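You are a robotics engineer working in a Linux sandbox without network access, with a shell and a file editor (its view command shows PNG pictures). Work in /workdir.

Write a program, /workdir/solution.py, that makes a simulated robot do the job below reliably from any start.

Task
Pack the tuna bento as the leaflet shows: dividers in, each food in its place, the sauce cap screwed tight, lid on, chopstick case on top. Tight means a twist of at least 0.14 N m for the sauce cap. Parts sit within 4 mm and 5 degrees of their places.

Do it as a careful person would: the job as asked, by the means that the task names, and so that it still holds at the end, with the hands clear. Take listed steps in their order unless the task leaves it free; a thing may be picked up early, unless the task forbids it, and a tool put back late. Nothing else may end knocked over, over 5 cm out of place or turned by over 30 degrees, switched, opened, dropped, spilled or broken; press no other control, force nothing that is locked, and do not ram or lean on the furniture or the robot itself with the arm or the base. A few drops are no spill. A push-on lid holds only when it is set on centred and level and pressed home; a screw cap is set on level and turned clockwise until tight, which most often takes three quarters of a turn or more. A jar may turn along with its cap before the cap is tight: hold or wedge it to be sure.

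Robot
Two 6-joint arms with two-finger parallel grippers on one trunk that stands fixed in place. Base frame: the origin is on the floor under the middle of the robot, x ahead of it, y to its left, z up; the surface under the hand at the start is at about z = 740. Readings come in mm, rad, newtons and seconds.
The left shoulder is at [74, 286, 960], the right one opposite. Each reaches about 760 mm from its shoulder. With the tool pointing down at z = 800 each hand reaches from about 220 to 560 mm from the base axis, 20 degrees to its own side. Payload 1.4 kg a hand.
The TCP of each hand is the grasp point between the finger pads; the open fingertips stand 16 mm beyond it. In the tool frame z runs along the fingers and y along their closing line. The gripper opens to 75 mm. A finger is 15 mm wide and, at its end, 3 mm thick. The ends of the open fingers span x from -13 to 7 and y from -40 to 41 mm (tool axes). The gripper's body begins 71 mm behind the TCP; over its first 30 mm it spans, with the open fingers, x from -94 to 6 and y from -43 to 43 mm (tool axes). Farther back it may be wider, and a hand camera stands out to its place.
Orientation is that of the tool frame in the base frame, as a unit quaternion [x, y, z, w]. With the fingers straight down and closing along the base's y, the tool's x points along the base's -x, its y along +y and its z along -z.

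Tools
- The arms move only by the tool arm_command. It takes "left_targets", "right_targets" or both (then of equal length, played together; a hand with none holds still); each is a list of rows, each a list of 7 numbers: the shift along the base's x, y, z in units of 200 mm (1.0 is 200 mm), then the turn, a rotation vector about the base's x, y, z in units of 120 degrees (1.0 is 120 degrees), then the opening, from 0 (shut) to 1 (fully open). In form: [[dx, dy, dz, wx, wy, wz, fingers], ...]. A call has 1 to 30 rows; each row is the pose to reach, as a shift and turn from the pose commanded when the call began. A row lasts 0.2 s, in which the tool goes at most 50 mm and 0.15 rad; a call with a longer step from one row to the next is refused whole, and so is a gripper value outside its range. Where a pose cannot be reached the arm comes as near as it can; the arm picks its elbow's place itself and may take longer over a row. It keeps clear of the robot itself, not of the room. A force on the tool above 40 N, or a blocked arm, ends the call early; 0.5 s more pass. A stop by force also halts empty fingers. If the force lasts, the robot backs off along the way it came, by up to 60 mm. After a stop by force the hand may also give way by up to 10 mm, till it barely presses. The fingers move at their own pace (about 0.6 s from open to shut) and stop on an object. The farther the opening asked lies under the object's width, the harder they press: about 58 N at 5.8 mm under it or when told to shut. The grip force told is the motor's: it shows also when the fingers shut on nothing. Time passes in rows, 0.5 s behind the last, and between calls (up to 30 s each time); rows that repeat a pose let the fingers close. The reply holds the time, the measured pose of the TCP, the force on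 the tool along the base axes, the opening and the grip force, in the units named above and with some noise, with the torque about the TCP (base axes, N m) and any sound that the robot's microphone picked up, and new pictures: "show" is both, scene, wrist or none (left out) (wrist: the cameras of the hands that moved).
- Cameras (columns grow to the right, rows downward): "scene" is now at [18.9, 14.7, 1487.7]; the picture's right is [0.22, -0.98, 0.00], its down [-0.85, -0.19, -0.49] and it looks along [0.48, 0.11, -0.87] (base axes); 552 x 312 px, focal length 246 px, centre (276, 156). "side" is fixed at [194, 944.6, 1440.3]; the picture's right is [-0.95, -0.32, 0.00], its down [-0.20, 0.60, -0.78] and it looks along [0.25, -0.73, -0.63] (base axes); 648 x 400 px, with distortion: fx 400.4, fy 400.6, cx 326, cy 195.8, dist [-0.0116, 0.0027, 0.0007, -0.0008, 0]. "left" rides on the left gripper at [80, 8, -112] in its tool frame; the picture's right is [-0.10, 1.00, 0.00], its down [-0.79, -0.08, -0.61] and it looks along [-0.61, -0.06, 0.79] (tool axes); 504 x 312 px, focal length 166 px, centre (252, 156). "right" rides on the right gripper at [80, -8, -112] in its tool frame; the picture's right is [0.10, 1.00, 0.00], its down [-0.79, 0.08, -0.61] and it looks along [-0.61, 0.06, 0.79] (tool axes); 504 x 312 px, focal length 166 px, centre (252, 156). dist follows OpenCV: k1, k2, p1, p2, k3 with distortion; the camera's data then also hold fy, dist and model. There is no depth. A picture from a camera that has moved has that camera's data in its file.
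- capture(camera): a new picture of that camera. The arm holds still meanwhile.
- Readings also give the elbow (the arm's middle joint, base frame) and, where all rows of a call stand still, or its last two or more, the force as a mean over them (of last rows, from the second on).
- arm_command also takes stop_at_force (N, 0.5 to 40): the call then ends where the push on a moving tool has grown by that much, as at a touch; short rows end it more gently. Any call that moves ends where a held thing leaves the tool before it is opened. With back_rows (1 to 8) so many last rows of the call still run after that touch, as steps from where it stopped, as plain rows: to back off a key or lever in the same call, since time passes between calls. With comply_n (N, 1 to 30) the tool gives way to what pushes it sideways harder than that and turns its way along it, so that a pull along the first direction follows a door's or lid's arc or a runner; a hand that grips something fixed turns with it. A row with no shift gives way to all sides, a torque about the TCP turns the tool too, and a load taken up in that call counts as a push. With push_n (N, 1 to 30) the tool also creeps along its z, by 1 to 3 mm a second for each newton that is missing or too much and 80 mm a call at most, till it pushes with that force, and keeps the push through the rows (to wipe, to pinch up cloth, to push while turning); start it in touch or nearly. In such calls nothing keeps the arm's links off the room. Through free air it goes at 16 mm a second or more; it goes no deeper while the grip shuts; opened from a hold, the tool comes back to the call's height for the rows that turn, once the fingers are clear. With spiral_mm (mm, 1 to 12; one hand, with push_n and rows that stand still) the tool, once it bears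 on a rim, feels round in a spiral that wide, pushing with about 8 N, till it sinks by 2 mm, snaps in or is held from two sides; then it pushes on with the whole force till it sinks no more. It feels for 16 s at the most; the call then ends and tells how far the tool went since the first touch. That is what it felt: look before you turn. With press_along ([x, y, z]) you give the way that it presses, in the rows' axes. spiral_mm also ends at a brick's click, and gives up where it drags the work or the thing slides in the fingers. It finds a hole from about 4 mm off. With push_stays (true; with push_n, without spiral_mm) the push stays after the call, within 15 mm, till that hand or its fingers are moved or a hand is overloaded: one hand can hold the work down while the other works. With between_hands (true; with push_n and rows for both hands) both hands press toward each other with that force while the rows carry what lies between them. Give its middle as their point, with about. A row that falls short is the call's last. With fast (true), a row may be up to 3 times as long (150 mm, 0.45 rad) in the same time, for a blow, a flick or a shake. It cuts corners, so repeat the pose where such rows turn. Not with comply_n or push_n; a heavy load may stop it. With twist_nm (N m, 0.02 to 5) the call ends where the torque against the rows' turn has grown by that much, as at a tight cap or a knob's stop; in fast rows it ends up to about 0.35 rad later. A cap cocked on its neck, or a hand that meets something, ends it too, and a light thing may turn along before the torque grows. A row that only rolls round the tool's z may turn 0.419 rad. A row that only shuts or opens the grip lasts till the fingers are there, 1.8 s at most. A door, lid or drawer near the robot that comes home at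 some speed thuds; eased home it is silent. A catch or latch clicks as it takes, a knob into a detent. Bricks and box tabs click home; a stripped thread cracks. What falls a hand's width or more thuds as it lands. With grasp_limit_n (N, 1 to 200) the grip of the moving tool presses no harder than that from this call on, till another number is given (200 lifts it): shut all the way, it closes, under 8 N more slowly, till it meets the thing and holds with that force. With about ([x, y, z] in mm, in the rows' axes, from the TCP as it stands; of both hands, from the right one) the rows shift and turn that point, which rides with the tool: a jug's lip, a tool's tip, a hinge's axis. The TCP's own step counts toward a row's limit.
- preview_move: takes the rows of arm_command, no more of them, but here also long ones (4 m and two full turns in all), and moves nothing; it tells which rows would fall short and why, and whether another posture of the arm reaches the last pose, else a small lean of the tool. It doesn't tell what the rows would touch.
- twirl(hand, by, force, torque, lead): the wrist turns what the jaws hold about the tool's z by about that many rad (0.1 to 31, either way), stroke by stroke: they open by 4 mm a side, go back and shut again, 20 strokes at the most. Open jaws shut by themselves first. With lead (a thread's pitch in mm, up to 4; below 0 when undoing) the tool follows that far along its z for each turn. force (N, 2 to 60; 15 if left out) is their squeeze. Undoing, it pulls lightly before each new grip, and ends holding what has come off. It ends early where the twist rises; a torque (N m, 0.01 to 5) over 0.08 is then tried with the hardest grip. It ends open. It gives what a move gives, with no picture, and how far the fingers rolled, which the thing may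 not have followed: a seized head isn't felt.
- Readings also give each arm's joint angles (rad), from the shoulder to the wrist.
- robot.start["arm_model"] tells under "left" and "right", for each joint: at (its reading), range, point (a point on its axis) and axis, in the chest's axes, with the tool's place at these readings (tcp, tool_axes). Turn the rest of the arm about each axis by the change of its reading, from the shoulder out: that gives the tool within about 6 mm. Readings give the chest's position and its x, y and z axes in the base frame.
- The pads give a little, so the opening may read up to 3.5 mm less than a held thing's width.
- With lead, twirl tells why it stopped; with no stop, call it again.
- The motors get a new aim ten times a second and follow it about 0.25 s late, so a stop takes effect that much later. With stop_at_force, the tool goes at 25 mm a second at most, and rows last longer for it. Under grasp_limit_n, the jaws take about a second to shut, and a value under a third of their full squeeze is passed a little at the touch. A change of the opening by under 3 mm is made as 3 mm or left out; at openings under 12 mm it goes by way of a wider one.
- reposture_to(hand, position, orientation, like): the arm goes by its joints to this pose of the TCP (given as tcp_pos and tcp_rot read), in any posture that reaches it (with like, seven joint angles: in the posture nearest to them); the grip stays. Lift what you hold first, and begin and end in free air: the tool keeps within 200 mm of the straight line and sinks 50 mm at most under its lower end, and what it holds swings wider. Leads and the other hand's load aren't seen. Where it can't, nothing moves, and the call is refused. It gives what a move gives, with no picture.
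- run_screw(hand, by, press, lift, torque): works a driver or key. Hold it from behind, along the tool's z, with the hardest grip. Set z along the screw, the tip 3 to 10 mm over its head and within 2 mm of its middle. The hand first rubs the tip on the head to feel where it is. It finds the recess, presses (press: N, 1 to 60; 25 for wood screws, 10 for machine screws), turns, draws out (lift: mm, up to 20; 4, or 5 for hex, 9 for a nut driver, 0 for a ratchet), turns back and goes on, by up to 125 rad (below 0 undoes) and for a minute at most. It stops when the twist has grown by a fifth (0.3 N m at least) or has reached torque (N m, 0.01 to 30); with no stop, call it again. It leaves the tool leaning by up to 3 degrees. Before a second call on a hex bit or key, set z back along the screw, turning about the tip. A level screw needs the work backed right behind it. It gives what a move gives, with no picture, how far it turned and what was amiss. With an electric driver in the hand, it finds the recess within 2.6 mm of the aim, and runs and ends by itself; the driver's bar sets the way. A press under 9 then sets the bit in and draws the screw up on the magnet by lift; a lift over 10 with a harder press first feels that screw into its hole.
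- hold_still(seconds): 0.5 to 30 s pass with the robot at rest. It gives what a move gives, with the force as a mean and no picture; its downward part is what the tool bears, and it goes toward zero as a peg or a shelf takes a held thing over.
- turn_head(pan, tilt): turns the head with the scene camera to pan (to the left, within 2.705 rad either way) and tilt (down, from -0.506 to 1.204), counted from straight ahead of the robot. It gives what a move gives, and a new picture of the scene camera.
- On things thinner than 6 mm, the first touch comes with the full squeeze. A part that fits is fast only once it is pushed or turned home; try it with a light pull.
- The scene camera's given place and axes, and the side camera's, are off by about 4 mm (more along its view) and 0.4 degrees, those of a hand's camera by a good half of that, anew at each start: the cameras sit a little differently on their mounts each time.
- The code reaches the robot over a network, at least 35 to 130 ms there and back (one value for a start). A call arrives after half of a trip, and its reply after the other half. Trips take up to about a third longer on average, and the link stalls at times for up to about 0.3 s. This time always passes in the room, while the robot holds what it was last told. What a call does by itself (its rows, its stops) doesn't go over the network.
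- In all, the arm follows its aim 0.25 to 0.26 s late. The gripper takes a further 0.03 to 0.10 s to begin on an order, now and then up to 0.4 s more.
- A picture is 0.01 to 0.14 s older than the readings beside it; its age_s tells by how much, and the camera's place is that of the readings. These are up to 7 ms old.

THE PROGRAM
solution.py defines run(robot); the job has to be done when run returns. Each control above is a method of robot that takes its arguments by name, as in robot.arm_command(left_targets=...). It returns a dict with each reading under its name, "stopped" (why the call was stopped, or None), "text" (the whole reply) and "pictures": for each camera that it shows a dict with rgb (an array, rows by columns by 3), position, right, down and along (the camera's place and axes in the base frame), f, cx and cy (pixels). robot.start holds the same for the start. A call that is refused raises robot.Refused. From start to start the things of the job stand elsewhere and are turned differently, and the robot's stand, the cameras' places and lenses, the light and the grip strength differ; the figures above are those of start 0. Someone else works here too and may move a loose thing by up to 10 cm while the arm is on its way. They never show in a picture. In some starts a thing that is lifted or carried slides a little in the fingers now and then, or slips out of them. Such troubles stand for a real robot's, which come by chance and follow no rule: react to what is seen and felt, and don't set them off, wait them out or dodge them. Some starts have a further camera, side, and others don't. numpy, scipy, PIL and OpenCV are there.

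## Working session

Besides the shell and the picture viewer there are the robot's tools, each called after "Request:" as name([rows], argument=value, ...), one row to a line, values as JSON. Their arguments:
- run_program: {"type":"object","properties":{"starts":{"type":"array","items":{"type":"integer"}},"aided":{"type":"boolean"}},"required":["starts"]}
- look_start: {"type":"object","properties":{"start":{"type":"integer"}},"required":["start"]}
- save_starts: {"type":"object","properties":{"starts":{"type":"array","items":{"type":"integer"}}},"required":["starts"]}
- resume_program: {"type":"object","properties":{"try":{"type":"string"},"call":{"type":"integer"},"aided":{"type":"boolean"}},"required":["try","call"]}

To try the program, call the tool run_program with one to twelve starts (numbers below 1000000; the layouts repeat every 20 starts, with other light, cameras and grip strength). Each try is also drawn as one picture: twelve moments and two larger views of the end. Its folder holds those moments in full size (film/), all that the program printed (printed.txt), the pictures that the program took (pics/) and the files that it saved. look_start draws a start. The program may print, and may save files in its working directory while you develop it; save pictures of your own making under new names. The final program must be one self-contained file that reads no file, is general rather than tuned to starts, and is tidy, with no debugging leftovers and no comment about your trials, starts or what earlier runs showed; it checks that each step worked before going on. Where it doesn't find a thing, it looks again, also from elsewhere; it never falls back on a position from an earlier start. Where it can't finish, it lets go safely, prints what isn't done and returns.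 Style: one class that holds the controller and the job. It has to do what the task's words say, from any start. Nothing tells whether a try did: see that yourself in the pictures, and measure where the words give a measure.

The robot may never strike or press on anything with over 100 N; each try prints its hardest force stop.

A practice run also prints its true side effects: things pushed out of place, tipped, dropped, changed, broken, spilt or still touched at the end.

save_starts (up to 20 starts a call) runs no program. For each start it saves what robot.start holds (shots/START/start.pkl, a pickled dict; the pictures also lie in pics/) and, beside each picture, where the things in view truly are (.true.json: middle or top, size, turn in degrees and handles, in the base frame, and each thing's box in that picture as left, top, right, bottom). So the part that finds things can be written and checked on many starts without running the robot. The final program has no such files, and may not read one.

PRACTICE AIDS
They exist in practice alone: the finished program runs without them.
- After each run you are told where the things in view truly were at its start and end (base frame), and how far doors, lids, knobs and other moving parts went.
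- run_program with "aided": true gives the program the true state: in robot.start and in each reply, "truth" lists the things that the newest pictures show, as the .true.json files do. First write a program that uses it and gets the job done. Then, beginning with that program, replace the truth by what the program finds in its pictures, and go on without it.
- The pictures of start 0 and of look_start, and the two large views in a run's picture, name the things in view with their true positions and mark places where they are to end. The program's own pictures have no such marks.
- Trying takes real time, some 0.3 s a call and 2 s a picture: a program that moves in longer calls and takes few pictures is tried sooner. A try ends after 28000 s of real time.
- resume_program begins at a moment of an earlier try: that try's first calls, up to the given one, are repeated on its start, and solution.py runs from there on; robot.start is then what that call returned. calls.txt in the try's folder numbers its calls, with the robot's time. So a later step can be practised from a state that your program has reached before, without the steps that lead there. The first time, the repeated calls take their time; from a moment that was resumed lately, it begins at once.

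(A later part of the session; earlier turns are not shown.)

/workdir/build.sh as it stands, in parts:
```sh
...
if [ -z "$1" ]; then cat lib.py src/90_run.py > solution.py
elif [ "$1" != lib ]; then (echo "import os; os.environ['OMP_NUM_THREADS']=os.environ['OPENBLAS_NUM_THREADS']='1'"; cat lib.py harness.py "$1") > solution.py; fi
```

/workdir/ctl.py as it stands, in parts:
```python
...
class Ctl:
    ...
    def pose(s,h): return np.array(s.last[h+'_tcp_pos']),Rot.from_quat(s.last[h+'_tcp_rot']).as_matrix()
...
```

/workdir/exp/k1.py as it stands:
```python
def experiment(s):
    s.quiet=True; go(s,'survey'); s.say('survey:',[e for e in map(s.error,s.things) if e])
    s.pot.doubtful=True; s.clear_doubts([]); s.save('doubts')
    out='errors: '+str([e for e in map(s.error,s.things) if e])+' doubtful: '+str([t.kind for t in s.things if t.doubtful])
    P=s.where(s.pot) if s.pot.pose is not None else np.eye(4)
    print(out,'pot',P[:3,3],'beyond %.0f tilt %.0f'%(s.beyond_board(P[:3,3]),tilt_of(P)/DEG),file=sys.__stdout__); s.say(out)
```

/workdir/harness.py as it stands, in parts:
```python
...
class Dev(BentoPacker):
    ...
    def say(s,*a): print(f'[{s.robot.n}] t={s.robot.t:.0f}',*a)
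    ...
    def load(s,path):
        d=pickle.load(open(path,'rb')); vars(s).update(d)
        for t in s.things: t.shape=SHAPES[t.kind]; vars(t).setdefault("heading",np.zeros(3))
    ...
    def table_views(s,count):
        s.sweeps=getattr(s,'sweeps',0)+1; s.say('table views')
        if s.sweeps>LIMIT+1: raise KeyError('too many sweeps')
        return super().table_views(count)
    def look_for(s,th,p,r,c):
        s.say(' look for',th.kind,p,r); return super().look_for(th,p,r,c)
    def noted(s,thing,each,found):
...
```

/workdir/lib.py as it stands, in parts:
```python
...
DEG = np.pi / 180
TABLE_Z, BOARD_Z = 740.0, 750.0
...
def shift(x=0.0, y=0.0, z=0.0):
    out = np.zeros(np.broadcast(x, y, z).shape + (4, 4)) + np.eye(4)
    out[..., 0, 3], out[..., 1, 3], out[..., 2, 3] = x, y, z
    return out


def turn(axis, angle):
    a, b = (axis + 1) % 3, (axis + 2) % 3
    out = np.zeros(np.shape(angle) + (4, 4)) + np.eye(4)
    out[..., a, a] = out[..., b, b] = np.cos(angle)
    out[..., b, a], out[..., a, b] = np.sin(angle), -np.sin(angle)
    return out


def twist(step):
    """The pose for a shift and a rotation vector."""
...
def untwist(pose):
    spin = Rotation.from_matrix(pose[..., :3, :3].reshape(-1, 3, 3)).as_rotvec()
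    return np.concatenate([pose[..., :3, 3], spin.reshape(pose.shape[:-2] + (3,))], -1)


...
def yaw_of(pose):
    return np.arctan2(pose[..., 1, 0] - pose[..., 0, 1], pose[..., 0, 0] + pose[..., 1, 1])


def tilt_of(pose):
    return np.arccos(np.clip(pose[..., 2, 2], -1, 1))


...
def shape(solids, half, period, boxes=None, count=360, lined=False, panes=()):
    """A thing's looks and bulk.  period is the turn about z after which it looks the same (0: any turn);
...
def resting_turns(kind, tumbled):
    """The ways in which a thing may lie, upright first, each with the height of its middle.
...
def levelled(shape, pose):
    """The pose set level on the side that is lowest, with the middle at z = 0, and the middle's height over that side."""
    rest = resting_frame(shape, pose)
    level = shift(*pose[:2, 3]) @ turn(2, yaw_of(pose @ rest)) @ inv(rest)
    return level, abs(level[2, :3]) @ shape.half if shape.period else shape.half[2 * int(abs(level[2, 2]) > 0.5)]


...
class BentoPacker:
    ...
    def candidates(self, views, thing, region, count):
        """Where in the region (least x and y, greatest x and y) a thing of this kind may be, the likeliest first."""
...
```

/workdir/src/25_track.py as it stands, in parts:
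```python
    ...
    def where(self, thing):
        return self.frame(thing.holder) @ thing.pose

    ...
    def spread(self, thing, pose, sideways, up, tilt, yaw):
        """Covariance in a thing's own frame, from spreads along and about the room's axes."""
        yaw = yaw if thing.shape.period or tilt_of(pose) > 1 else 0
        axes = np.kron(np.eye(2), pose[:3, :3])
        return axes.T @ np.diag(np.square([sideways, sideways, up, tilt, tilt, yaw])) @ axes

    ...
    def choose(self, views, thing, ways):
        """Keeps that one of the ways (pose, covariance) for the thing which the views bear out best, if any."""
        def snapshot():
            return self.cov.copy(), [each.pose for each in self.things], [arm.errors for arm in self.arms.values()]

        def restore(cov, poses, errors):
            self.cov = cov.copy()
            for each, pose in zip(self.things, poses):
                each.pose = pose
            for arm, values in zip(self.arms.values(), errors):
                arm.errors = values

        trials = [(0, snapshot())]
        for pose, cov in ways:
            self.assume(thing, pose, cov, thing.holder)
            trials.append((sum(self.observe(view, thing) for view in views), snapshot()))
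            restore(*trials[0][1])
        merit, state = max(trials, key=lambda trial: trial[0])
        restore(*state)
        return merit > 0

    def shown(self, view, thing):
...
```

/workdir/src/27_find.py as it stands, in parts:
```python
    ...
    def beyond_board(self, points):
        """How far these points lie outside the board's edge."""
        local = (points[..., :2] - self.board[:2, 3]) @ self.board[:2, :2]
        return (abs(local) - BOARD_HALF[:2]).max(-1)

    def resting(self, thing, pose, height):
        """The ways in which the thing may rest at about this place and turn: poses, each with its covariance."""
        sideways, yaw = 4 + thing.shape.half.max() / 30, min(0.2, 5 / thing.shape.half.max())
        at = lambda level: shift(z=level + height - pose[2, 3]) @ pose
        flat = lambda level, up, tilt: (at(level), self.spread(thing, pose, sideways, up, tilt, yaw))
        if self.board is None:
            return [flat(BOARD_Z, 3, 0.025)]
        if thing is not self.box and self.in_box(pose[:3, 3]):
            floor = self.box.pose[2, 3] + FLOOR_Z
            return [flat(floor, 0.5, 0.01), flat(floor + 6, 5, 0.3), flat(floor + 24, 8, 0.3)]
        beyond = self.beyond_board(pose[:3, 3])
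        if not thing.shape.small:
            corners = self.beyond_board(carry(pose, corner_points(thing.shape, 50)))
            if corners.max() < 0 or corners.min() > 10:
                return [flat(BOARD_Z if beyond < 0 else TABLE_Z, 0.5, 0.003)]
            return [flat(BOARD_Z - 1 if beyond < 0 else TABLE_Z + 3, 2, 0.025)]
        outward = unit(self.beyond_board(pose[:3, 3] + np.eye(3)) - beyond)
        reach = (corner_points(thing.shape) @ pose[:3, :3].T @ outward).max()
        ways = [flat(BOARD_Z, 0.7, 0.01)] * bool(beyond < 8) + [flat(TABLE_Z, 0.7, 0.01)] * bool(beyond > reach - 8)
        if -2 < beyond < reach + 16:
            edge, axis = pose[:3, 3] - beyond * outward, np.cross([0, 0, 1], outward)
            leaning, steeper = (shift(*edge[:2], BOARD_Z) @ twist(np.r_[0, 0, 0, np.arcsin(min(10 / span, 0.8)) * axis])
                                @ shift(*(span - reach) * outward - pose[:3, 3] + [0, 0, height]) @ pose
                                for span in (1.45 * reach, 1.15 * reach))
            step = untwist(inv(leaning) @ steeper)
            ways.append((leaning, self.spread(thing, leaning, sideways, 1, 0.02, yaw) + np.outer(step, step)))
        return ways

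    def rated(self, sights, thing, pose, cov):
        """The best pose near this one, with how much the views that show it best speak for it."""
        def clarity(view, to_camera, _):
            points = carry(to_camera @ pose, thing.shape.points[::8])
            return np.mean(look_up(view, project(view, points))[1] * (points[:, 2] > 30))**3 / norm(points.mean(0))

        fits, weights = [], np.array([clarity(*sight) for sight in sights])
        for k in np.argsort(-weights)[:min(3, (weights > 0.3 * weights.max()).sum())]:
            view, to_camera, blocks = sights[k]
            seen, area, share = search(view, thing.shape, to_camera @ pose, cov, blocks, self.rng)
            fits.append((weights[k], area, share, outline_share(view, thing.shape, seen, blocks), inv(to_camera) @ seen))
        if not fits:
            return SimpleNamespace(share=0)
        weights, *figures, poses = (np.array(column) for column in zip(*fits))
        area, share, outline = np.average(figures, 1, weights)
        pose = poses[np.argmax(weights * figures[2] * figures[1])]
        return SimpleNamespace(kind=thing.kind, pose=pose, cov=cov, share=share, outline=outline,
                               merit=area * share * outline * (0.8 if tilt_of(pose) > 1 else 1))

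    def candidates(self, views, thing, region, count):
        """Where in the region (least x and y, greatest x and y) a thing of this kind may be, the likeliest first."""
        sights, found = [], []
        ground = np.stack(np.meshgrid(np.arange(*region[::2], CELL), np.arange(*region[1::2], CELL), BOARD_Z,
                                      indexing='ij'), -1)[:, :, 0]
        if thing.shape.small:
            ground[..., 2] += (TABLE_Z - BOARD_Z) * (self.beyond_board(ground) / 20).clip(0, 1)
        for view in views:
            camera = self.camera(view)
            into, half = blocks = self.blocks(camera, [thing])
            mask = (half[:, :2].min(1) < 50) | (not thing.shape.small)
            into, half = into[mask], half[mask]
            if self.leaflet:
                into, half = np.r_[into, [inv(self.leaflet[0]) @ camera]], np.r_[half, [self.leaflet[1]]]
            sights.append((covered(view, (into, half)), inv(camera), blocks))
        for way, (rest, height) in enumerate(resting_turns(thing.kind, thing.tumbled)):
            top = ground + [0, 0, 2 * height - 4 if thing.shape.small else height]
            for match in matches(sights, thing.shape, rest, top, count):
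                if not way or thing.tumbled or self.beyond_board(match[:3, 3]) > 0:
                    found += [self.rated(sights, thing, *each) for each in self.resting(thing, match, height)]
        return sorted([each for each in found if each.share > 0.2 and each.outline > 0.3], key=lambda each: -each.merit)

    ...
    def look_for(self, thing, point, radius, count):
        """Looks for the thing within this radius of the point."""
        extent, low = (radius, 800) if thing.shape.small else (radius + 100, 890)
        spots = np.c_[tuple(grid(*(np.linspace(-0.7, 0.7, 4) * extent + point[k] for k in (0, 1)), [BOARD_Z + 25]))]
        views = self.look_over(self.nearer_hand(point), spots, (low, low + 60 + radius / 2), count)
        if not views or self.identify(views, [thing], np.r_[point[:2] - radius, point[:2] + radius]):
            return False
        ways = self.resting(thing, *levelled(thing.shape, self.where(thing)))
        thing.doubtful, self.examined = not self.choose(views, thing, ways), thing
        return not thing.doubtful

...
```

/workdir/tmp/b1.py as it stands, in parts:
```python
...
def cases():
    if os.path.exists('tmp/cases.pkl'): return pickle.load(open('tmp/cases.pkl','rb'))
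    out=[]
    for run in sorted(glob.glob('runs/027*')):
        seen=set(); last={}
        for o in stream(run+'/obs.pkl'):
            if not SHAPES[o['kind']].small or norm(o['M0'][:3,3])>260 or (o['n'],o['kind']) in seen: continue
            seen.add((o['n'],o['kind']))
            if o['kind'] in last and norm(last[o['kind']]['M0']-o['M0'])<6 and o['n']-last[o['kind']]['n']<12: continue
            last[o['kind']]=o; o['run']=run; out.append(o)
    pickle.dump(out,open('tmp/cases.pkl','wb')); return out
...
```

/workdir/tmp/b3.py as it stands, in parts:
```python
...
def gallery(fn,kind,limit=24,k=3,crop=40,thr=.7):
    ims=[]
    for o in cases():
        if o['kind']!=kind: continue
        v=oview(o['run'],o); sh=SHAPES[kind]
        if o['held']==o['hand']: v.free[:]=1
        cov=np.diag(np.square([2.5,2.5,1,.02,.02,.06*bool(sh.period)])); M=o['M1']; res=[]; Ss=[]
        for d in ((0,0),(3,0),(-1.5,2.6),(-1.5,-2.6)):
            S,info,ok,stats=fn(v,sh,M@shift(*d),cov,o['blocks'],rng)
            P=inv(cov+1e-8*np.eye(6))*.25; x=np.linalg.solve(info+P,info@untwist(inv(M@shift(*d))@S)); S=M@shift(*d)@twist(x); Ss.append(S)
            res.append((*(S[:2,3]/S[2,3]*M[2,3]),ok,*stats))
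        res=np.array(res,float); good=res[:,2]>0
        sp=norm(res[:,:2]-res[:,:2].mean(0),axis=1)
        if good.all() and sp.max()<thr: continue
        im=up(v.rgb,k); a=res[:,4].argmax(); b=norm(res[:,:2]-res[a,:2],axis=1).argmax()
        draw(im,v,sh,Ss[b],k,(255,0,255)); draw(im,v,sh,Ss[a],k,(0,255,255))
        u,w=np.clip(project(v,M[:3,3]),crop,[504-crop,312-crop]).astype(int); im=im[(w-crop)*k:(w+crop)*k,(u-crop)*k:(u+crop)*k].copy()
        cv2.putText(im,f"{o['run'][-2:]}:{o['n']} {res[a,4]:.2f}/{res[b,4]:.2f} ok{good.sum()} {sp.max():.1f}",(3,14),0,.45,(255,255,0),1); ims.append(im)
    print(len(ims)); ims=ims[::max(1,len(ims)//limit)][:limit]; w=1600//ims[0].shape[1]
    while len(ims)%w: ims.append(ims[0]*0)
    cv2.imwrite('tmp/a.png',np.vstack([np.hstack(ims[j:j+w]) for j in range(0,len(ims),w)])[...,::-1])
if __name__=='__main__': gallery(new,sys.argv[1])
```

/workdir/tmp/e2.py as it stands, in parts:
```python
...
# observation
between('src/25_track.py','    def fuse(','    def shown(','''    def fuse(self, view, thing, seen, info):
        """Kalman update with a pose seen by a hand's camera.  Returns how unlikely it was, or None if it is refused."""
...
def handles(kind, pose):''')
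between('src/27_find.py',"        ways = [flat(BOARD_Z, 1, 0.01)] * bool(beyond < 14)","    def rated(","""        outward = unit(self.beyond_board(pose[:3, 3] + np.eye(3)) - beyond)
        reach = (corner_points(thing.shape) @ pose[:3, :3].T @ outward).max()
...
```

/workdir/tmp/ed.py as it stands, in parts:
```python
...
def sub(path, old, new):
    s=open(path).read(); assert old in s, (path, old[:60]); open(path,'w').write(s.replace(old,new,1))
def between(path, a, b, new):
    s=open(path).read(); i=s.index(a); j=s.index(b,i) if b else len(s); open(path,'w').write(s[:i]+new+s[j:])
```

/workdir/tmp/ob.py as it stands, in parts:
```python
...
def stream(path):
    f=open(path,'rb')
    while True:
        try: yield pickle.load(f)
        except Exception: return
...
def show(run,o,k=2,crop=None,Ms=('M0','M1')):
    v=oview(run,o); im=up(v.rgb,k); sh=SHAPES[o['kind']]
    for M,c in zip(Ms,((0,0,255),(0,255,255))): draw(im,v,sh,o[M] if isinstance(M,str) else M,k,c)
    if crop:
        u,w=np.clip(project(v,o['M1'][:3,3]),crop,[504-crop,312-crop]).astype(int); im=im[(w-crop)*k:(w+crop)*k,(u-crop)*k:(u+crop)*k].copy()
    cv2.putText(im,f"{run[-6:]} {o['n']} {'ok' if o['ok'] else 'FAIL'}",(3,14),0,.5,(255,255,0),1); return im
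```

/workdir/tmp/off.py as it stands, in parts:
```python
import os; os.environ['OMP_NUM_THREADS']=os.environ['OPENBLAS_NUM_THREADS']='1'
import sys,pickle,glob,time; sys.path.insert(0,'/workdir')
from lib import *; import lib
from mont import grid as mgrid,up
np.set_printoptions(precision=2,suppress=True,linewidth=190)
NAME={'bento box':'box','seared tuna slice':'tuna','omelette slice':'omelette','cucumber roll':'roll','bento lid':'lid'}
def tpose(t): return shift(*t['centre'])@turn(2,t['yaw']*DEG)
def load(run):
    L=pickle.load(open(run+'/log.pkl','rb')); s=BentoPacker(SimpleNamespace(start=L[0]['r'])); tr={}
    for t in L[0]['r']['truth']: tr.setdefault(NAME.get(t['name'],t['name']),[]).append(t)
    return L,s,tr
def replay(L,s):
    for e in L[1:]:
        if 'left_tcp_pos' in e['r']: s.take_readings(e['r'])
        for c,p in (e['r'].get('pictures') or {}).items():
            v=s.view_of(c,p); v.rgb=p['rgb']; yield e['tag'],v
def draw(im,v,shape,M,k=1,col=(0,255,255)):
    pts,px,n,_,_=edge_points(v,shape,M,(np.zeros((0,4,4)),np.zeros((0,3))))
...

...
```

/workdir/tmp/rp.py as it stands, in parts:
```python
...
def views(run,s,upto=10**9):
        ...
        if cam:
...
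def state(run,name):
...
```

Request:
run_program(starts=[1,4,11,16,18,6,10,19], aided=true)

```text
start 1: the program ran to its end; ended at 193 s after 85 calls; force stops 0; side effects: none; picture: runs/028_start1/film.png
truly, at the start (base frame, mm): bento box middle [482.0, 255.0, 777.0], turned 80.0 degrees; long divider middle [343.0, 170.0, 767.0], turned -90.0 degrees; bento lid middle [364.0, 567.0, 761.0], turned -178.0 degrees; short divider middle [305.0, 170.0, 767.0], turned -90.0 degrees; short divider middle [267.0, 170.0, 767.0], turned -90.0 degrees; rice ball middle [608.0, -26.0, 754.0], turned 62.0 degrees; omelette slice middle [510.0, -155.0, 761.0], turned -90.0 degrees; cucumber roll middle [329.0, -116.0, 762.0], turned -41.0 degrees; rice ball middle [589.0, -168.0, 754.0], turned 172.0 degrees; omelette slice middle [396.0, -182.0, 761.0], turned -70.0 degrees; cucumber roll middle [460.0, -284.0, 757.0], turned 36.0 degrees; seared tuna slice middle [306.0, -287.0, 753.0], turned 54.0 degrees; seared tuna slice middle [430.0, -115.0, 758.0], turned -90.0 degrees; seared tuna slice middle [456.0, -175.0, 758.0], turned -3.0 degrees; bean cup middle [322.0, -199.0, 763.0], turned -81.0 degrees; ginger cup middle [280.0, -23.0, 763.0], turned -59.0 degrees
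truly, at the end (base frame, mm): bento box middle [482.0, 255.0, 777.0], turned 80.0 degrees; long divider middle [343.0, 170.0, 767.0], turned -90.0 degrees; bento lid middle [364.0, 567.0, 761.0], turned -178.0 degrees; short divider middle [305.0, 170.0, 767.0], turned -90.0 degrees; short divider middle [267.0, 170.0, 767.0], turned -90.0 degrees; rice ball middle [608.0, -26.0, 754.0], turned 62.0 degrees; omelette slice middle [510.0, -155.0, 761.0], turned -90.0 degrees; cucumber roll middle [329.0, -116.0, 762.0], turned -41.0 degrees; rice ball middle [589.0, -168.0, 754.0], turned 172.0 degrees; omelette slice middle [396.0, -182.0, 761.0], turned -70.0 degrees; cucumber roll middle [460.0, -284.0, 757.0], turned 36.0 degrees; seared tuna slice middle [306.0, -287.0, 753.0], turned 54.0 degrees; seared tuna slice middle [430.0, -115.0, 758.0], turned -90.0 degrees; seared tuna slice middle [456.0, -175.0, 758.0], turned -3.0 degrees; bean cup middle [322.0, -199.0, 763.0], turned -81.0 degrees; ginger cup middle [280.0, -23.0, 763.0], turned -59.0 degrees
errors: [] doubtful: [] pot [ 382.8 -276.6  759.2] beyond 14 tilt 15
[85] t=193 done survey  real 156 cpu 21

start 4: the program ran to its end; ended at 218 s after 84 calls; force stops 0; side effects: none; picture: runs/028_start4/film.png
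truly, at the start (base frame, mm): bento box middle [470.0, 20.0, 777.0], turned -90.0 degrees; long divider middle [343.0, 20.0, 767.0], turned -90.0 degrees; bento lid middle [344.0, 408.0, 761.0], turned 9.0 degrees; short divider middle [305.0, 20.0, 767.0], turned -90.0 degrees; short divider middle [267.0, 20.0, 767.0], turned -90.0 degrees; rice ball middle [601.0, -179.0, 754.0], turned 128.0 degrees; omelette slice middle [410.0, -382.0, 761.0], turned -42.0 degrees; cucumber roll middle [224.0, -105.0, 757.0], turned -155.0 degrees; rice ball middle [589.0, -266.0, 760.0], turned 82.0 degrees; omelette slice middle [541.0, -374.0, 761.0], turned 114.0 degrees; cucumber roll middle [271.0, -264.0, 762.0], turned 25.0 degrees; seared tuna slice middle [292.0, -363.0, 758.0], turned 40.0 degrees; seared tuna slice middle [430.0, -265.0, 758.0], turned -90.0 degrees; seared tuna slice middle [514.0, -289.0, 758.0], turned 47.0 degrees; bean cup middle [258.0, -167.0, 763.0], turned 153.0 degrees; ginger cup middle [340.0, -152.0, 763.0], turned 27.0 degrees
truly, at the end (base frame, mm): bento box middle [470.0, 20.0, 777.0], turned -90.0 degrees; long divider middle [343.0, 20.0, 767.0], turned -90.0 degrees; bento lid middle [344.0, 408.0, 761.0], turned 9.0 degrees; short divider middle [305.0, 20.0, 767.0], turned -90.0 degrees; short divider middle [267.0, 20.0, 767.0], turned -90.0 degrees; rice ball middle [601.0, -179.0, 754.0], turned 128.0 degrees; omelette slice middle [410.0, -382.0, 761.0], turned -42.0 degrees; cucumber roll middle [224.0, -105.0, 757.0], turned -155.0 degrees; rice ball middle [589.0, -266.0, 760.0], turned 82.0 degrees; omelette slice middle [541.0, -374.0, 761.0], turned 114.0 degrees; cucumber roll middle [271.0, -264.0, 762.0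], turned 25.0 degrees; seared tuna slice middle [292.0, -363.0, 758.0], turned 40.0 degrees; seared tuna slice middle [430.0, -265.0, 758.0], turned -90.0 degrees; seared tuna slice middle [514.0, -289.0, 758.0], turned 47.0 degrees; bean cup middle [258.0, -167.0, 763.0], turned 153.0 degrees; ginger cup middle [340.0, -152.0, 763.0], turned 27.0 degrees
errors: ['lid MISSING'] doubtful: [] pot [ 515.  -440.2  759.3] beyond 16 tilt 18
[84] t=218 done survey  real 161 cpu 19

start 11: the program ran to its end; ended at 173 s after 69 calls; force stops 0; side effects: none; picture: runs/028_start11/film.png
truly, at the start (base frame, mm): bento box middle [568.0, 113.0, 775.0], turned 92.0 degrees; long divider middle [393.0, 120.0, 767.0], turned -90.0 degrees; bento lid middle [480.0, 498.0, 761.0], turned -75.0 degrees; short divider middle [355.0, 120.0, 767.0], turned -90.0 degrees; short divider middle [317.0, 120.0, 767.0], turned -90.0 degrees; rice ball middle [560.0, -75.0, 764.0], turned -90.0 degrees; omelette slice middle [557.0, -168.0, 761.0], turned 162.0 degrees; cucumber roll middle [338.0, -261.0, 762.0], turned -6.0 degrees; rice ball middle [657.0, -124.0, 755.0], turned 20.0 degrees; omelette slice middle [560.0, -265.0, 761.0], turned -90.0 degrees; cucumber roll middle [345.0, -126.0, 762.0], turned 2.0 degrees; seared tuna slice middle [333.0, -64.0, 758.0], turned 95.0 degrees; seared tuna slice middle [480.0, -165.0, 758.0], turned -90.0 degrees; seared tuna slice middle [503.0, -233.0, 758.0], turned 159.0 degrees; bean cup middle [484.0, -95.0, 763.0], turned -132.0 degrees; ginger cup middle [424.0, -218.0, 763.0], turned 95.0 degrees
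truly, at the end (base frame, mm): bento box middle [568.0, 113.0, 775.0], turned 92.0 degrees; long divider middle [393.0, 120.0, 767.0], turned -90.0 degrees; bento lid middle [480.0, 498.0, 761.0], turned -75.0 degrees; short divider middle [355.0, 120.0, 767.0], turned -90.0 degrees; short divider middle [317.0, 120.0, 767.0], turned -90.0 degrees; rice ball middle [560.0, -75.0, 764.0], turned -90.0 degrees; omelette slice middle [557.0, -168.0, 761.0], turned 162.0 degrees; cucumber roll middle [338.0, -261.0, 762.0], turned -6.0 degrees; rice ball middle [657.0, -124.0, 755.0], turned 20.0 degrees; omelette slice middle [560.0, -265.0, 761.0], turned -90.0 degrees; cucumber roll middle [345.0, -126.0, 762.0], turned 2.0 degrees; seared tuna slice middle [333.0, -64.0, 758.0], turned 95.0 degrees; seared tuna slice middle [480.0, -165.0, 758.0], turned -90.0 degrees; seared tuna slice middle [503.0, -233.0, 758.0], turned 159.0 degrees; bean cup middle [484.0, -95.0, 763.0], turned -132.0 degrees; ginger cup middle [424.0, -218.0, 763.0], turned 95.0 degrees
errors: ['omelette off 21 dz -0 tilt 0/0 yaw 3', 'rice ball off 21 dz -1 tilt 0/90 yaw 1'] doubtful: [] pot [ 449.  -325.5  758.6] beyond 15 tilt 11
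[69] t=173 done survey  real 129 cpu 18

start 16: the program ran to its end; ended at 237 s after 86 calls; force stops 0; side effects: none; picture: runs/028_start16/film.png
truly, at the start (base frame, mm): bento box middle [520.0, 48.0, 777.0], turned -112.0 degrees; long divider middle [343.0, 20.0, 767.0], turned -90.0 degrees; bento lid middle [396.0, 412.0, 761.0], turned -96.0 degrees; short divider middle [305.0, 20.0, 767.0], turned -90.0 degrees; short divider middle [267.0, 20.0, 767.0], turned -90.0 degrees; rice ball middle [562.0, -166.0, 764.0], turned -125.0 degrees; omelette slice middle [480.0, -277.0, 761.0], turned 84.0 degrees; cucumber roll middle [442.0, -201.0, 762.0], turned -15.0 degrees; rice ball middle [589.0, -358.0, 760.0], turned -62.0 degrees; omelette slice middle [510.0, -365.0, 761.0], turned -90.0 degrees; cucumber roll middle [258.0, -274.0, 762.0], turned -25.0 degrees; seared tuna slice middle [228.0, -378.0, 751.0], turned -179.0 degrees; seared tuna slice middle [421.0, -321.0, 758.0], turned -69.0 degrees; seared tuna slice middle [405.0, -375.0, 758.0], turned -65.0 degrees; bean cup middle [225.0, -215.0, 758.0], turned 17.0 degrees; ginger cup middle [346.0, -155.0, 763.0], turned 117.0 degrees
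truly, at the end (base frame, mm): bento box middle [520.0, 48.0, 777.0], turned -112.0 degrees; long divider middle [343.0, 20.0, 767.0], turned -90.0 degrees; bento lid middle [396.0, 412.0, 761.0], turned -96.0 degrees; short divider middle [305.0, 20.0, 767.0], turned -90.0 degrees; short divider middle [267.0, 20.0, 767.0], turned -90.0 degrees; rice ball middle [562.0, -166.0, 764.0], turned -125.0 degrees; omelette slice middle [480.0, -277.0, 761.0], turned 84.0 degrees; cucumber roll middle [442.0, -201.0, 762.0], turned -15.0 degrees; rice ball middle [589.0, -358.0, 760.0], turned -62.0 degrees; omelette slice middle [510.0, -365.0, 761.0], turned -90.0 degrees; cucumber roll middle [258.0, -274.0, 762.0], turned -25.0 degrees; seared tuna slice middle [228.0, -378.0, 751.0], turned -179.0 degrees; seared tuna slice middle [421.0, -321.0, 758.0], turned -69.0 degrees; seared tuna slice middle [405.0, -375.0, 758.0], turned -65.0 degrees; bean cup middle [225.0, -215.0, 758.0], turned 17.0 degrees; ginger cup middle [346.0, -155.0, 763.0], turned 117.0 degrees
errors: ['tuna off 520 dz -7 tilt 90/0 yaw 67'] doubtful: [] pot [ 346.3 -221.2  764.6] beyond -113 tilt 0
[86] t=237 done survey  real 168 cpu 21

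start 18: the program ran to its end; ended at 188 s after 71 calls; force stops 0; side effects: none; picture: runs/028_start18/film.png
truly, at the start (base frame, mm): bento box middle [520.0, 170.0, 777.0], turned -90.0 degrees; long divider middle [393.0, 170.0, 767.0], turned -90.0 degrees; bento lid middle [409.0, 579.0, 761.0], turned 156.0 degrees; short divider middle [355.0, 170.0, 767.0], turned -90.0 degrees; short divider middle [317.0, 170.0, 767.0], turned -90.0 degrees; rice ball middle [573.0, 2.0, 764.0], turned -81.0 degrees; omelette slice middle [546.0, -183.0, 761.0], turned -102.0 degrees; cucumber roll middle [272.0, -12.0, 756.0], turned 95.0 degrees; rice ball middle [655.0, -200.0, 754.0], turned -99.0 degrees; omelette slice middle [553.0, -252.0, 761.0], turned -62.0 degrees; cucumber roll middle [339.0, -28.0, 762.0], turned -96.0 degrees; seared tuna slice middle [306.0, -221.0, 758.0], turned -98.0 degrees; seared tuna slice middle [481.0, -244.0, 758.0], turned -53.0 degrees; seared tuna slice middle [480.0, -175.0, 758.0], turned -90.0 degrees; bean cup middle [389.0, -222.0, 763.0], turned -98.0 degrees; ginger cup middle [484.0, -82.0, 763.0], turned 134.0 degrees
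truly, at the end (base frame, mm): bento box middle [520.0, 170.0, 777.0], turned -90.0 degrees; long divider middle [393.0, 170.0, 767.0], turned -90.0 degrees; bento lid middle [409.0, 579.0, 761.0], turned 156.0 degrees; short divider middle [355.0, 170.0, 767.0], turned -90.0 degrees; short divider middle [317.0, 170.0, 767.0], turned -90.0 degrees; rice ball middle [573.0, 2.0, 764.0], turned -81.0 degrees; omelette slice middle [546.0, -183.0, 761.0], turned -102.0 degrees; cucumber roll middle [272.0, -12.0, 756.0], turned 95.0 degrees; rice ball middle [655.0, -200.0, 754.0], turned -99.0 degrees; omelette slice middle [553.0, -252.0, 761.0], turned -62.0 degrees; cucumber roll middle [339.0, -28.0, 762.0], turned -96.0 degrees; seared tuna slice middle [306.0, -221.0, 758.0], turned -98.0 degrees; seared tuna slice middle [481.0, -244.0, 758.0], turned -53.0 degrees; seared tuna slice middle [480.0, -175.0, 758.0], turned -90.0 degrees; bean cup middle [389.0, -222.0, 763.0], turned -98.0 degrees; ginger cup middle [484.0, -82.0, 763.0], turned 134.0 degrees
errors: [] doubtful: [] pot [ 343.  -309.8  754.5] beyond 40 tilt 0
[71] t=188 done survey  real 136 cpu 17

start 6: the program ran to its end; ended at 209 s after 77 calls; force stops 0; side effects: none; picture: runs/028_start6/film.png
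truly, at the start (base frame, mm): bento box middle [565.0, 139.0, 777.0], turned -91.0 degrees; long divider middle [438.0, 140.0, 767.0], turned -91.0 degrees; bento lid middle [603.0, 518.0, 761.0], turned 32.0 degrees; short divider middle [400.0, 140.0, 767.0], turned -91.0 degrees; short divider middle [362.0, 141.0, 767.0], turned -91.0 degrees; rice ball middle [677.0, -285.0, 760.0], turned -68.0 degrees; omelette slice middle [496.0, -279.0, 761.0], turned -54.0 degrees; cucumber roll middle [488.0, -116.0, 762.0], turned -118.0 degrees; rice ball middle [694.0, 53.0, 754.0], turned 68.0 degrees; omelette slice middle [603.0, -273.0, 761.0], turned 148.0 degrees; cucumber roll middle [309.0, -259.0, 755.0], turned 85.0 degrees; seared tuna slice middle [501.0, -53.0, 758.0], turned -125.0 degrees; seared tuna slice middle [614.0, -195.0, 758.0], turned 66.0 degrees; seared tuna slice middle [546.0, -171.0, 758.0], turned -4.0 degrees; bean cup middle [358.0, -192.0, 763.0], turned -67.0 degrees; ginger cup middle [400.0, -262.0, 763.0], turned -169.0 degrees
truly, at the end (base frame, mm): bento box middle [565.0, 139.0, 777.0], turned -91.0 degrees; long divider middle [438.0, 140.0, 767.0], turned -91.0 degrees; bento lid middle [603.0, 518.0, 761.0], turned 32.0 degrees; short divider middle [400.0, 140.0, 767.0], turned -91.0 degrees; short divider middle [362.0, 141.0, 767.0], turned -91.0 degrees; rice ball middle [677.0, -285.0, 760.0], turned -68.0 degrees; cucumber roll middle [488.0, -116.0, 762.0], turned -118.0 degrees; rice ball middle [694.0, 53.0, 754.0], turned 68.0 degrees; omelette slice middle [603.0, -273.0, 761.0], turned 148.0 degrees; cucumber roll middle [309.0, -259.0, 755.0], turned 85.0 degrees; seared tuna slice middle [501.0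, -53.0, 758.0], turned -125.0 degrees; seared tuna slice middle [614.0, -195.0, 758.0], turned 66.0 degrees; seared tuna slice middle [546.0, -171.0, 758.0], turned -4.0 degrees; bean cup middle [358.0, -192.0, 763.0], turned -67.0 degrees; ginger cup middle [400.0, -262.0, 763.0], turned -169.0 degrees; sauce pot middle [383.0, -62.0, 765.0], turned -3.0 degrees
errors: ['lid off 25 dz -1 tilt 0/0 yaw 2', 'tuna off 22 dz 0 tilt 0/0 yaw 1', 'rice ball off 26 dz 1 tilt 15/17 yaw 1', 'rice ball off 22 dz 1 tilt 0/0 yaw 2'] doubtful: [] pot [375.1 -70.2 764.5] beyond -49 tilt 0
[77] t=209 done survey  real 154 cpu 19

start 10: the program ran to its end; ended at 189 s after 75 calls; force stops 0; side effects: none; picture: runs/028_start10/film.png
truly, at the start (base frame, mm): bento box middle [625.0, 52.0, 777.0], turned -91.0 degrees; long divider middle [498.0, 53.0, 767.0], turned -91.0 degrees; bento lid middle [534.0, 442.0, 761.0], turned 82.0 degrees; short divider middle [460.0, 53.0, 767.0], turned -91.0 degrees; short divider middle [422.0, 54.0, 767.0], turned -91.0 degrees; rice ball middle [643.0, -121.0, 764.0], turned 156.0 degrees; omelette slice middle [560.0, -352.0, 761.0], turned 30.0 degrees; cucumber roll middle [383.0, -68.0, 758.0], turned -99.0 degrees; rice ball middle [738.0, -346.0, 754.0], turned 3.0 degrees; omelette slice middle [625.0, -345.0, 761.0], turned 129.0 degrees; cucumber roll middle [480.0, -173.0, 762.0], turned -135.0 degrees; seared tuna slice middle [579.0, -129.0, 758.0], turned -114.0 degrees; seared tuna slice middle [553.0, -285.0, 758.0], turned 39.0 degrees; seared tuna slice middle [653.0, -281.0, 758.0], turned 8.0 degrees; bean cup middle [443.0, -258.0, 763.0], turned -95.0 degrees; ginger cup middle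 [392.0, -255.0, 763.0], turned 175.0 degrees
truly, at the end (base frame, mm): bento box middle [625.0, 52.0, 777.0], turned -91.0 degrees; long divider middle [498.0, 53.0, 767.0], turned -91.0 degrees; bento lid middle [534.0, 442.0, 761.0], turned 82.0 degrees; short divider middle [460.0, 53.0, 767.0], turned -91.0 degrees; short divider middle [422.0, 54.0, 767.0], turned -91.0 degrees; rice ball middle [643.0, -121.0, 764.0], turned 156.0 degrees; omelette slice middle [560.0, -352.0, 761.0], turned 30.0 degrees; cucumber roll middle [383.0, -68.0, 758.0], turned -99.0 degrees; rice ball middle [738.0, -346.0, 754.0], turned 3.0 degrees; omelette slice middle [625.0, -345.0, 761.0], turned 129.0 degrees; cucumber roll middle [480.0, -173.0, 762.0], turned -135.0 degrees; seared tuna slice middle [579.0, -129.0, 758.0], turned -114.0 degrees; seared tuna slice middle [553.0, -285.0, 758.0], turned 39.0 degrees; seared tuna slice middle [653.0, -281.0, 758.0], turned 8.0 degrees; bean cup middle [443.0, -258.0, 763.0], turned -95.0 degrees; ginger cup middle [392.0, -255.0, 763.0], turned 175.0 degrees
errors: ['roll off 9 dz -1 tilt 24/32 yaw 0'] doubtful: [] pot [ 367.9 -158.8  759.2] beyond 17 tilt 15
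[75] t=188 done survey  real 138 cpu 20

start 19: the program ran to its end; ended at 191 s after 77 calls; force stops 0; side effects: none; picture: runs/028_start19/film.png
truly, at the start (base frame, mm): bento box middle [530.0, 31.0, 777.0], turned -103.0 degrees; long divider middle [393.0, 20.0, 767.0], turned -90.0 degrees; bento lid middle [517.0, 400.0, 761.0], turned -47.0 degrees; short divider middle [355.0, 20.0, 767.0], turned -90.0 degrees; short divider middle [317.0, 20.0, 767.0], turned -90.0 degrees; rice ball middle [627.0, -202.0, 763.0], turned 118.0 degrees; omelette slice middle [534.0, -299.0, 761.0], turned -84.0 degrees; cucumber roll middle [327.0, -154.0, 762.0], turned -73.0 degrees; rice ball middle [512.0, -448.0, 755.0], turned -71.0 degrees; omelette slice middle [560.0, -365.0, 761.0], turned -90.0 degrees; cucumber roll middle [446.0, -152.0, 762.0], turned 128.0 degrees; seared tuna slice middle [480.0, -205.0, 758.0], turned -90.0 degrees; seared tuna slice middle [444.0, -260.0, 758.0], turned 95.0 degrees; seared tuna slice middle [450.0, -347.0, 758.0], turned 157.0 degrees; bean cup middle [400.0, -305.0, 763.0], turned -90.0 degrees; ginger cup middle [400.0, -370.0, 763.0], turned -90.0 degrees
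truly, at the end (base frame, mm): bento box middle [530.0, 31.0, 777.0], turned -103.0 degrees; long divider middle [393.0, 20.0, 767.0], turned -90.0 degrees; bento lid middle [517.0, 400.0, 761.0], turned -47.0 degrees; short divider middle [355.0, 20.0, 767.0], turned -90.0 degrees; short divider middle [317.0, 20.0, 767.0], turned -90.0 degrees; rice ball middle [627.0, -202.0, 763.0], turned 118.0 degrees; omelette slice middle [534.0, -299.0, 761.0], turned -84.0 degrees; cucumber roll middle [327.0, -154.0, 762.0], turned -73.0 degrees; rice ball middle [512.0, -448.0, 755.0], turned -71.0 degrees; omelette slice middle [560.0, -365.0, 761.0], turned -90.0 degrees; cucumber roll middle [446.0, -152.0, 762.0], turned 128.0 degrees; seared tuna slice middle [480.0, -205.0, 758.0], turned -90.0 degrees; seared tuna slice middle [444.0, -260.0, 758.0], turned 95.0 degrees; seared tuna slice middle [450.0, -347.0, 758.0], turned 157.0 degrees; bean cup middle [400.0, -305.0, 763.0], turned -90.0 degrees; ginger cup middle [400.0, -370.0, 763.0], turned -90.0 degrees
errors: ['rice ball off 11 dz -0 tilt 0/90 yaw 0'] doubtful: [] pot [ 338.8 -432.4  761.2] beyond 13 tilt 26
[77] t=191 done survey  real 147 cpu 19
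```

```bash
cd /workdir; cat > tmp/v3.py <<'E'
"""v3.py STATE RUN_S:kind ... : the state's pose of a thing in the views in which it was observed"""
from ob import *
ims=[]; k=2; crop=48
for a in sys.argv[2:]:
    r,kind=a.split(':'); run='runs/'+r.replace('_','_start'); S=pickle.load(open(f'{run}/{sys.argv[1]}.state','rb'))
    O={o['n']:o for o in stream(run+'/obs.pkl') if kind in o['kind']}
    for n,o in list(O.items())[-2:]:
        T=[t for t in S['things'] if t.kind==o['kind'] and t.pose is not None]; th=min(T,key=lambda t:norm((o['cam']@o['M1']-t.pose)[:3,3]))
        o['M1']=inv(o['cam'])@th.pose; ims.append(np.vstack([show(run,o,k,crop,()),show(run,o,k,crop,('M1','M1'))]))
w=max(1,1600//ims[0].shape[1])
while len(ims)%w and len(ims)>w: ims.append(ims[0]*0)
cv2.imwrite('tmp/a.png',np.vstack([np.hstack(ims[j:j+w]) for j in range(0,len(ims),w)])[...,::-1])
E
python tmp/v3.py doubts 028_1:pot 028_4:pot 028_10:pot 028_19:pot 028_11:pot 028_18:pot 028_16:tuna 028_16:pot; grep -h "look for\|survey:" runs/028_start{16,4,11,18}/log.txt | cut -c1-250
```

```text
[57] t=150 survey: ['tuna off 508 dz -2 tilt 96/0 yaw 58']
[57] t=150  look for tuna [584.8 159.8 756.3] 30
[63] t=181  look for rice ball [ 556.4 -176.6  764.4] 30
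[69] t=198  look for rice ball [ 580.7 -369.1  759.1] 30
[74] t=210  look for bean cup [ 218.5 -219.3  759.3] 30
[78] t=218  look for pot [ 350.3 -223.   764.5] 30
[82] t=226  look for cap [ 220.  -139.1  744.9] 30
[59] t=147 survey: ['lid MISSING']
[59] t=147  look for case [218.8 102.2 749.1] 140
[66] t=172  look for rice ball [ 602.6 -185.5  754.4] 30
[71] t=186  look for rice ball [ 590.4 -268.9  759.8] 30
[76] t=199  look for roll [ 230.5 -106.6  757.2] 30
[80] t=208  look for pot [ 517.  -444.9  754.6] 30
[57] t=138 survey: ['omelette off 21 dz -0 tilt 0/0 yaw 3', 'rice ball off 25 dz -0 tilt 0/90 yaw 3']
[57] t=138  look for rice ball [ 671.8 -104.   754.6] 30
[61] t=154  look for pot [ 449.5 -326.1  754.6] 30
[65] t=163  look for cap [283.2 -74.  749.8] 30
[59] t=153 survey: []
[59] t=153  look for rice ball [ 663.4 -194.3  754.3] 30
[63] t=169  look for roll [273.5 -10.7 756.4] 30
[67] t=178  look for pot [ 343.8 -306.2  754.5] 30
```

View /workdir/tmp/a.png

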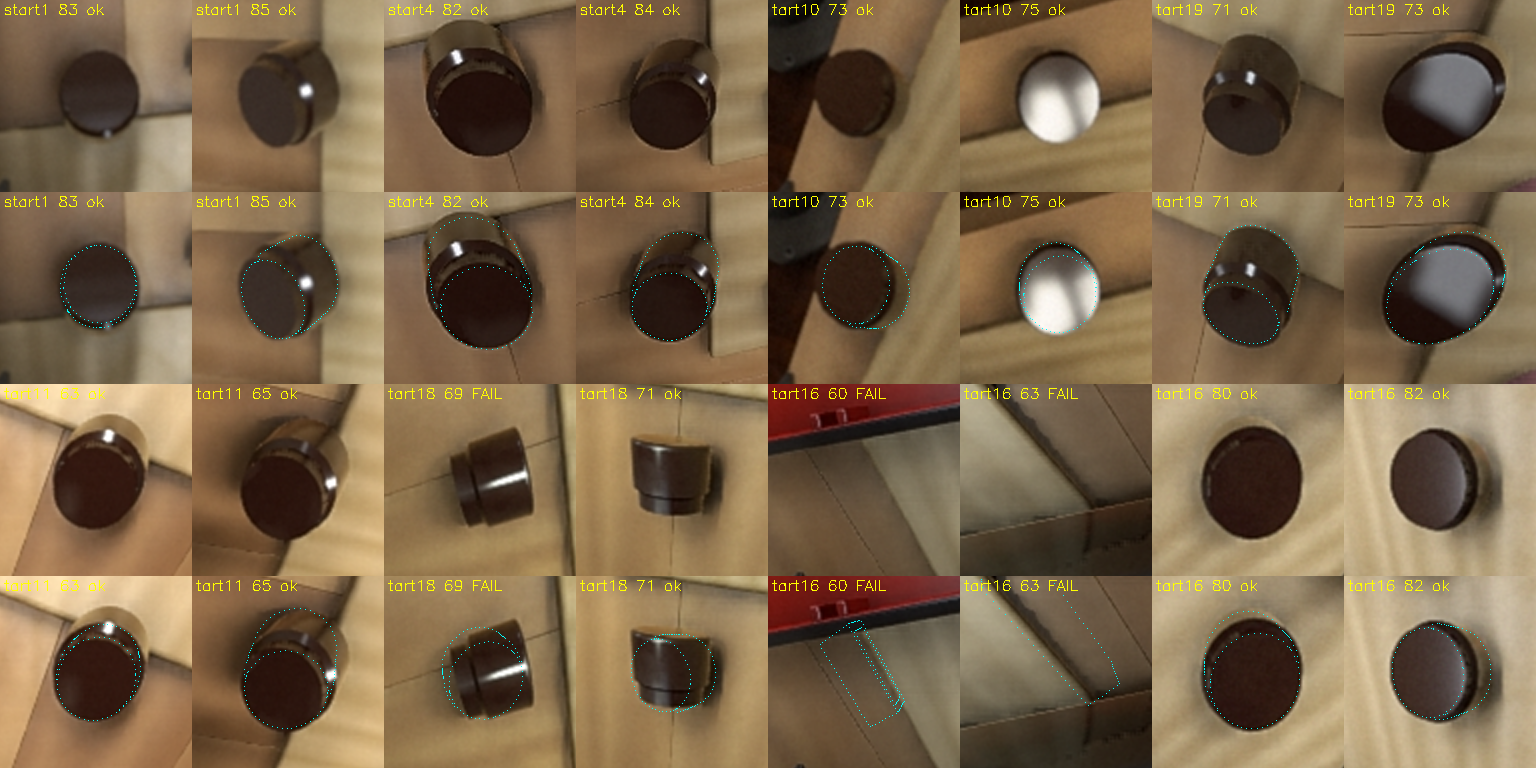

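```bash
cd /workdir; cat tmp/rp.py; cat > tmp/e3.py <<'E'
from ed import *
between('src/27_find.py',"        if -2 < beyond < reach + 16:","    def rated(","""        edge, axis = shift(*(pose[:3, 3] - beyond * outward)[:2], BOARD_Z), np.cross([0, 0, 1], outward)
        for spans in ((1.25, 1.12), (1.65, 1.4)) * bool(-2 < beyond < reach + 16):
            leaning, steeper = (edge @ twist(np.r_[0, 0, 0, np.arcsin(min(10 / (span * reach), 0.8)) * axis])
                                @ shift(*(span - 1) * reach * outward - pose[:3, 3] + [0, 0, height]) @ pose
                                for span in spans)
            step = untwist(inv(leaning) @ steeper)
            ways.append((leaning, self.spread(thing, leaning, 3.5, 1, 0.02, yaw) + np.outer(step, step)))
        return ways

    def variants(self, thing, pose, count):
        \"\"\"The ways in which the thing may rest at about this pose, on any of its sides, lying in so many directions.\"\"\"
        place, ways = shift(*pose[:2, 3]) @ turn(2, np.arctan2(-pose[0, 1], pose[1, 1])), []
        for way, (rest, height) in enumerate(resting_turns(thing.kind, thing.tumbled)):
            if not way or thing.tumbled or self.beyond_board(pose[:3, 3]) > 0:
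                directions = 1 if abs(rest[2, 2]) > 0.5 else 2 if thing.shape.period else count
                for yaw in np.arange(directions) * 2 * np.pi / directions:
                    ways += self.resting(thing, place @ turn(2, yaw) @ rest, height)[:2 if way else None]
        return ways

""")
sub('src/27_find.py',"""                if not way or thing.tumbled or self.beyond_board(match[:3, 3]) > 0:
                    found += [self.rated(sights, thing, *each) for each in self.resting(thing, match, height)]
""","""                if not way or thing.tumbled or self.beyond_board(match[:3, 3]) > 0:
                    found += [self.rated(sights, thing, *each) for each in self.variants(thing, match, 2)]
""")
sub('src/27_find.py',"""        ways = self.resting(thing, *levelled(thing.shape, self.where(thing)))
""","""        ways = self.variants(thing, self.where(thing), 12)
""")
sub('src/25_track.py','return merit > 0\n','self.merits = [trial[0] for trial in trials]\n        return merit > 0.3 * len(views)\n')
sub('harness.py',"s.say(' look for',th.kind,p,r); return super().look_for(th,p,r,c)","s.merits=[]; n=s.robot.n; ok=super().look_for(th,p,r,c); s.say(' look for',th.kind,p,r,'from',n,'ok' if ok else 'FAILED',*['%.2f'%m for m in sorted(s.merits)[:-4:-1]],'' if th.pose is None else 'tilt %.0f'%(tilt_of(s.where(th))/DEG)); return ok")
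E
cd tmp; python e3.py; cd ..; ./build.sh exp/k1.py
```

```text
"""replay a run's calls offline: for n,view in views(run,s) (takes readings, builds views)"""
from ob import *
def start_of(run):
    n,name,kw,r=next(stream(run+'/calls.pkl')); return SimpleNamespace(start=r)
def views(run,s,upto=10**9):
    for n,name,kw,r in stream(run+'/calls.pkl'):
        if n>upto: break
        if 'left_tcp_pos' in r: s.take_readings(r)
        cam=kw.get('camera') or ('scene' if name=='turn_head' else None)
        if cam:
            f=files(run,cam)[n]; j=json.load(open(f[:-3]+'json')); j=j.get('camera',j); j['rgb']=cv2.imread(f)[...,::-1].copy()
            v=s.view_of(cam,j); v.rgb=j['rgb']; v.n=n; yield v
def state(run,name):
    s=BentoPacker(start_of(run)); vars(s).update(pickle.load(open(f'{run}/{name}.state','rb')))
    for t in s.things: t.shape=SHAPES[t.kind]; vars(t).setdefault("heading",np.zeros(3))
    return s
TR=pickle.load(open('/workdir/tmp/truths.pkl','rb'))
def truth(lay,kind): return [t for t in TR[lay] if NAME.get(t['name'],t['name'])==kind]
```

```bash
cd /workdir; cat > tmp/s1.py <<'E'
"""s1.py RUN_S kind...: redo the survey's identification offline"""
from rp import *
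def setup(r):
    run='runs/'+r.replace('_','_start'); s=state(run,'survey'); last=int([l for l in open(run+'/log.txt') if 'state saved survey' in l][0][1:].split(']')[0])
    first=int([l for l in open(run+'/log.txt') if 'table views' in l][0][1:].split(']')[0])
    E={h:a.errors.copy() for h,a in s.arms.items()}; V=[v for v in views(run,s,last) if v.n>first]
    for h in E: s.arms[h].errors=E[h]
    x,y=s.board[:2,3]; return s,V,np.array([x-210,y-560,x+230,y+680])
if __name__=='__main__':
    s,V,region=setup(sys.argv[1])
    for kind in sys.argv[2:]:
        T=[t for t in s.things if t.kind==kind]
        for t in T: t.pose=None
        t0=time.time(); C=s.candidates(V,T[0],region,len(T)+3); print(kind,time.time()-t0)
        for c in C[:12]: print(c.pose[:3,3].round(),'yaw %.0f tilt %.0f share %.2f outline %.2f merit %.0f'%(yaw_of(c.pose)/DEG,tilt_of(c.pose)/DEG,c.share,c.outline,c.merit))
    mgrid([v.rgb for v in V[:6]],3)
E
python tmp/s1.py 028_16 tuna;  python tmp/s1.py 028_4 lid
```

```text
tuna 2.243086814880371
[ 396. -383.  758.] yaw 114 tilt 0 share 0.77 outline 0.91 merit 682
[ 412. -328.  758.] yaw 109 tilt 0 share 0.77 outline 0.88 merit 638
[579. 161. 758.] yaw 58 tilt 98 share 0.88 outline 0.53 merit 255
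[584. 158. 751.] yaw -98 tilt 90 share 0.80 outline 0.47 merit 240
[598. 150. 751.] yaw -101 tilt 90 share 0.87 outline 0.40 merit 234
[579. 160. 758.] yaw -116 tilt 82 share 0.90 outline 0.45 merit 204
[597. 150. 751.] yaw 44 tilt 90 share 0.88 outline 0.39 merit 201
[590. 156. 751.] yaw 39 tilt 90 share 0.79 outline 0.47 merit 199
[575. -79. 751.] yaw 160 tilt 90 share 0.77 outline 0.78 merit 178
[574. -80. 751.] yaw -24 tilt 90 share 0.74 outline 0.80 merit 164
[567. -86. 757.] yaw -39 tilt 116 share 0.80 outline 0.86 merit 162
[579. -66. 751.] yaw -20 tilt 90 share 0.81 outline 0.70 merit 148
lid 1.1897704601287842
```

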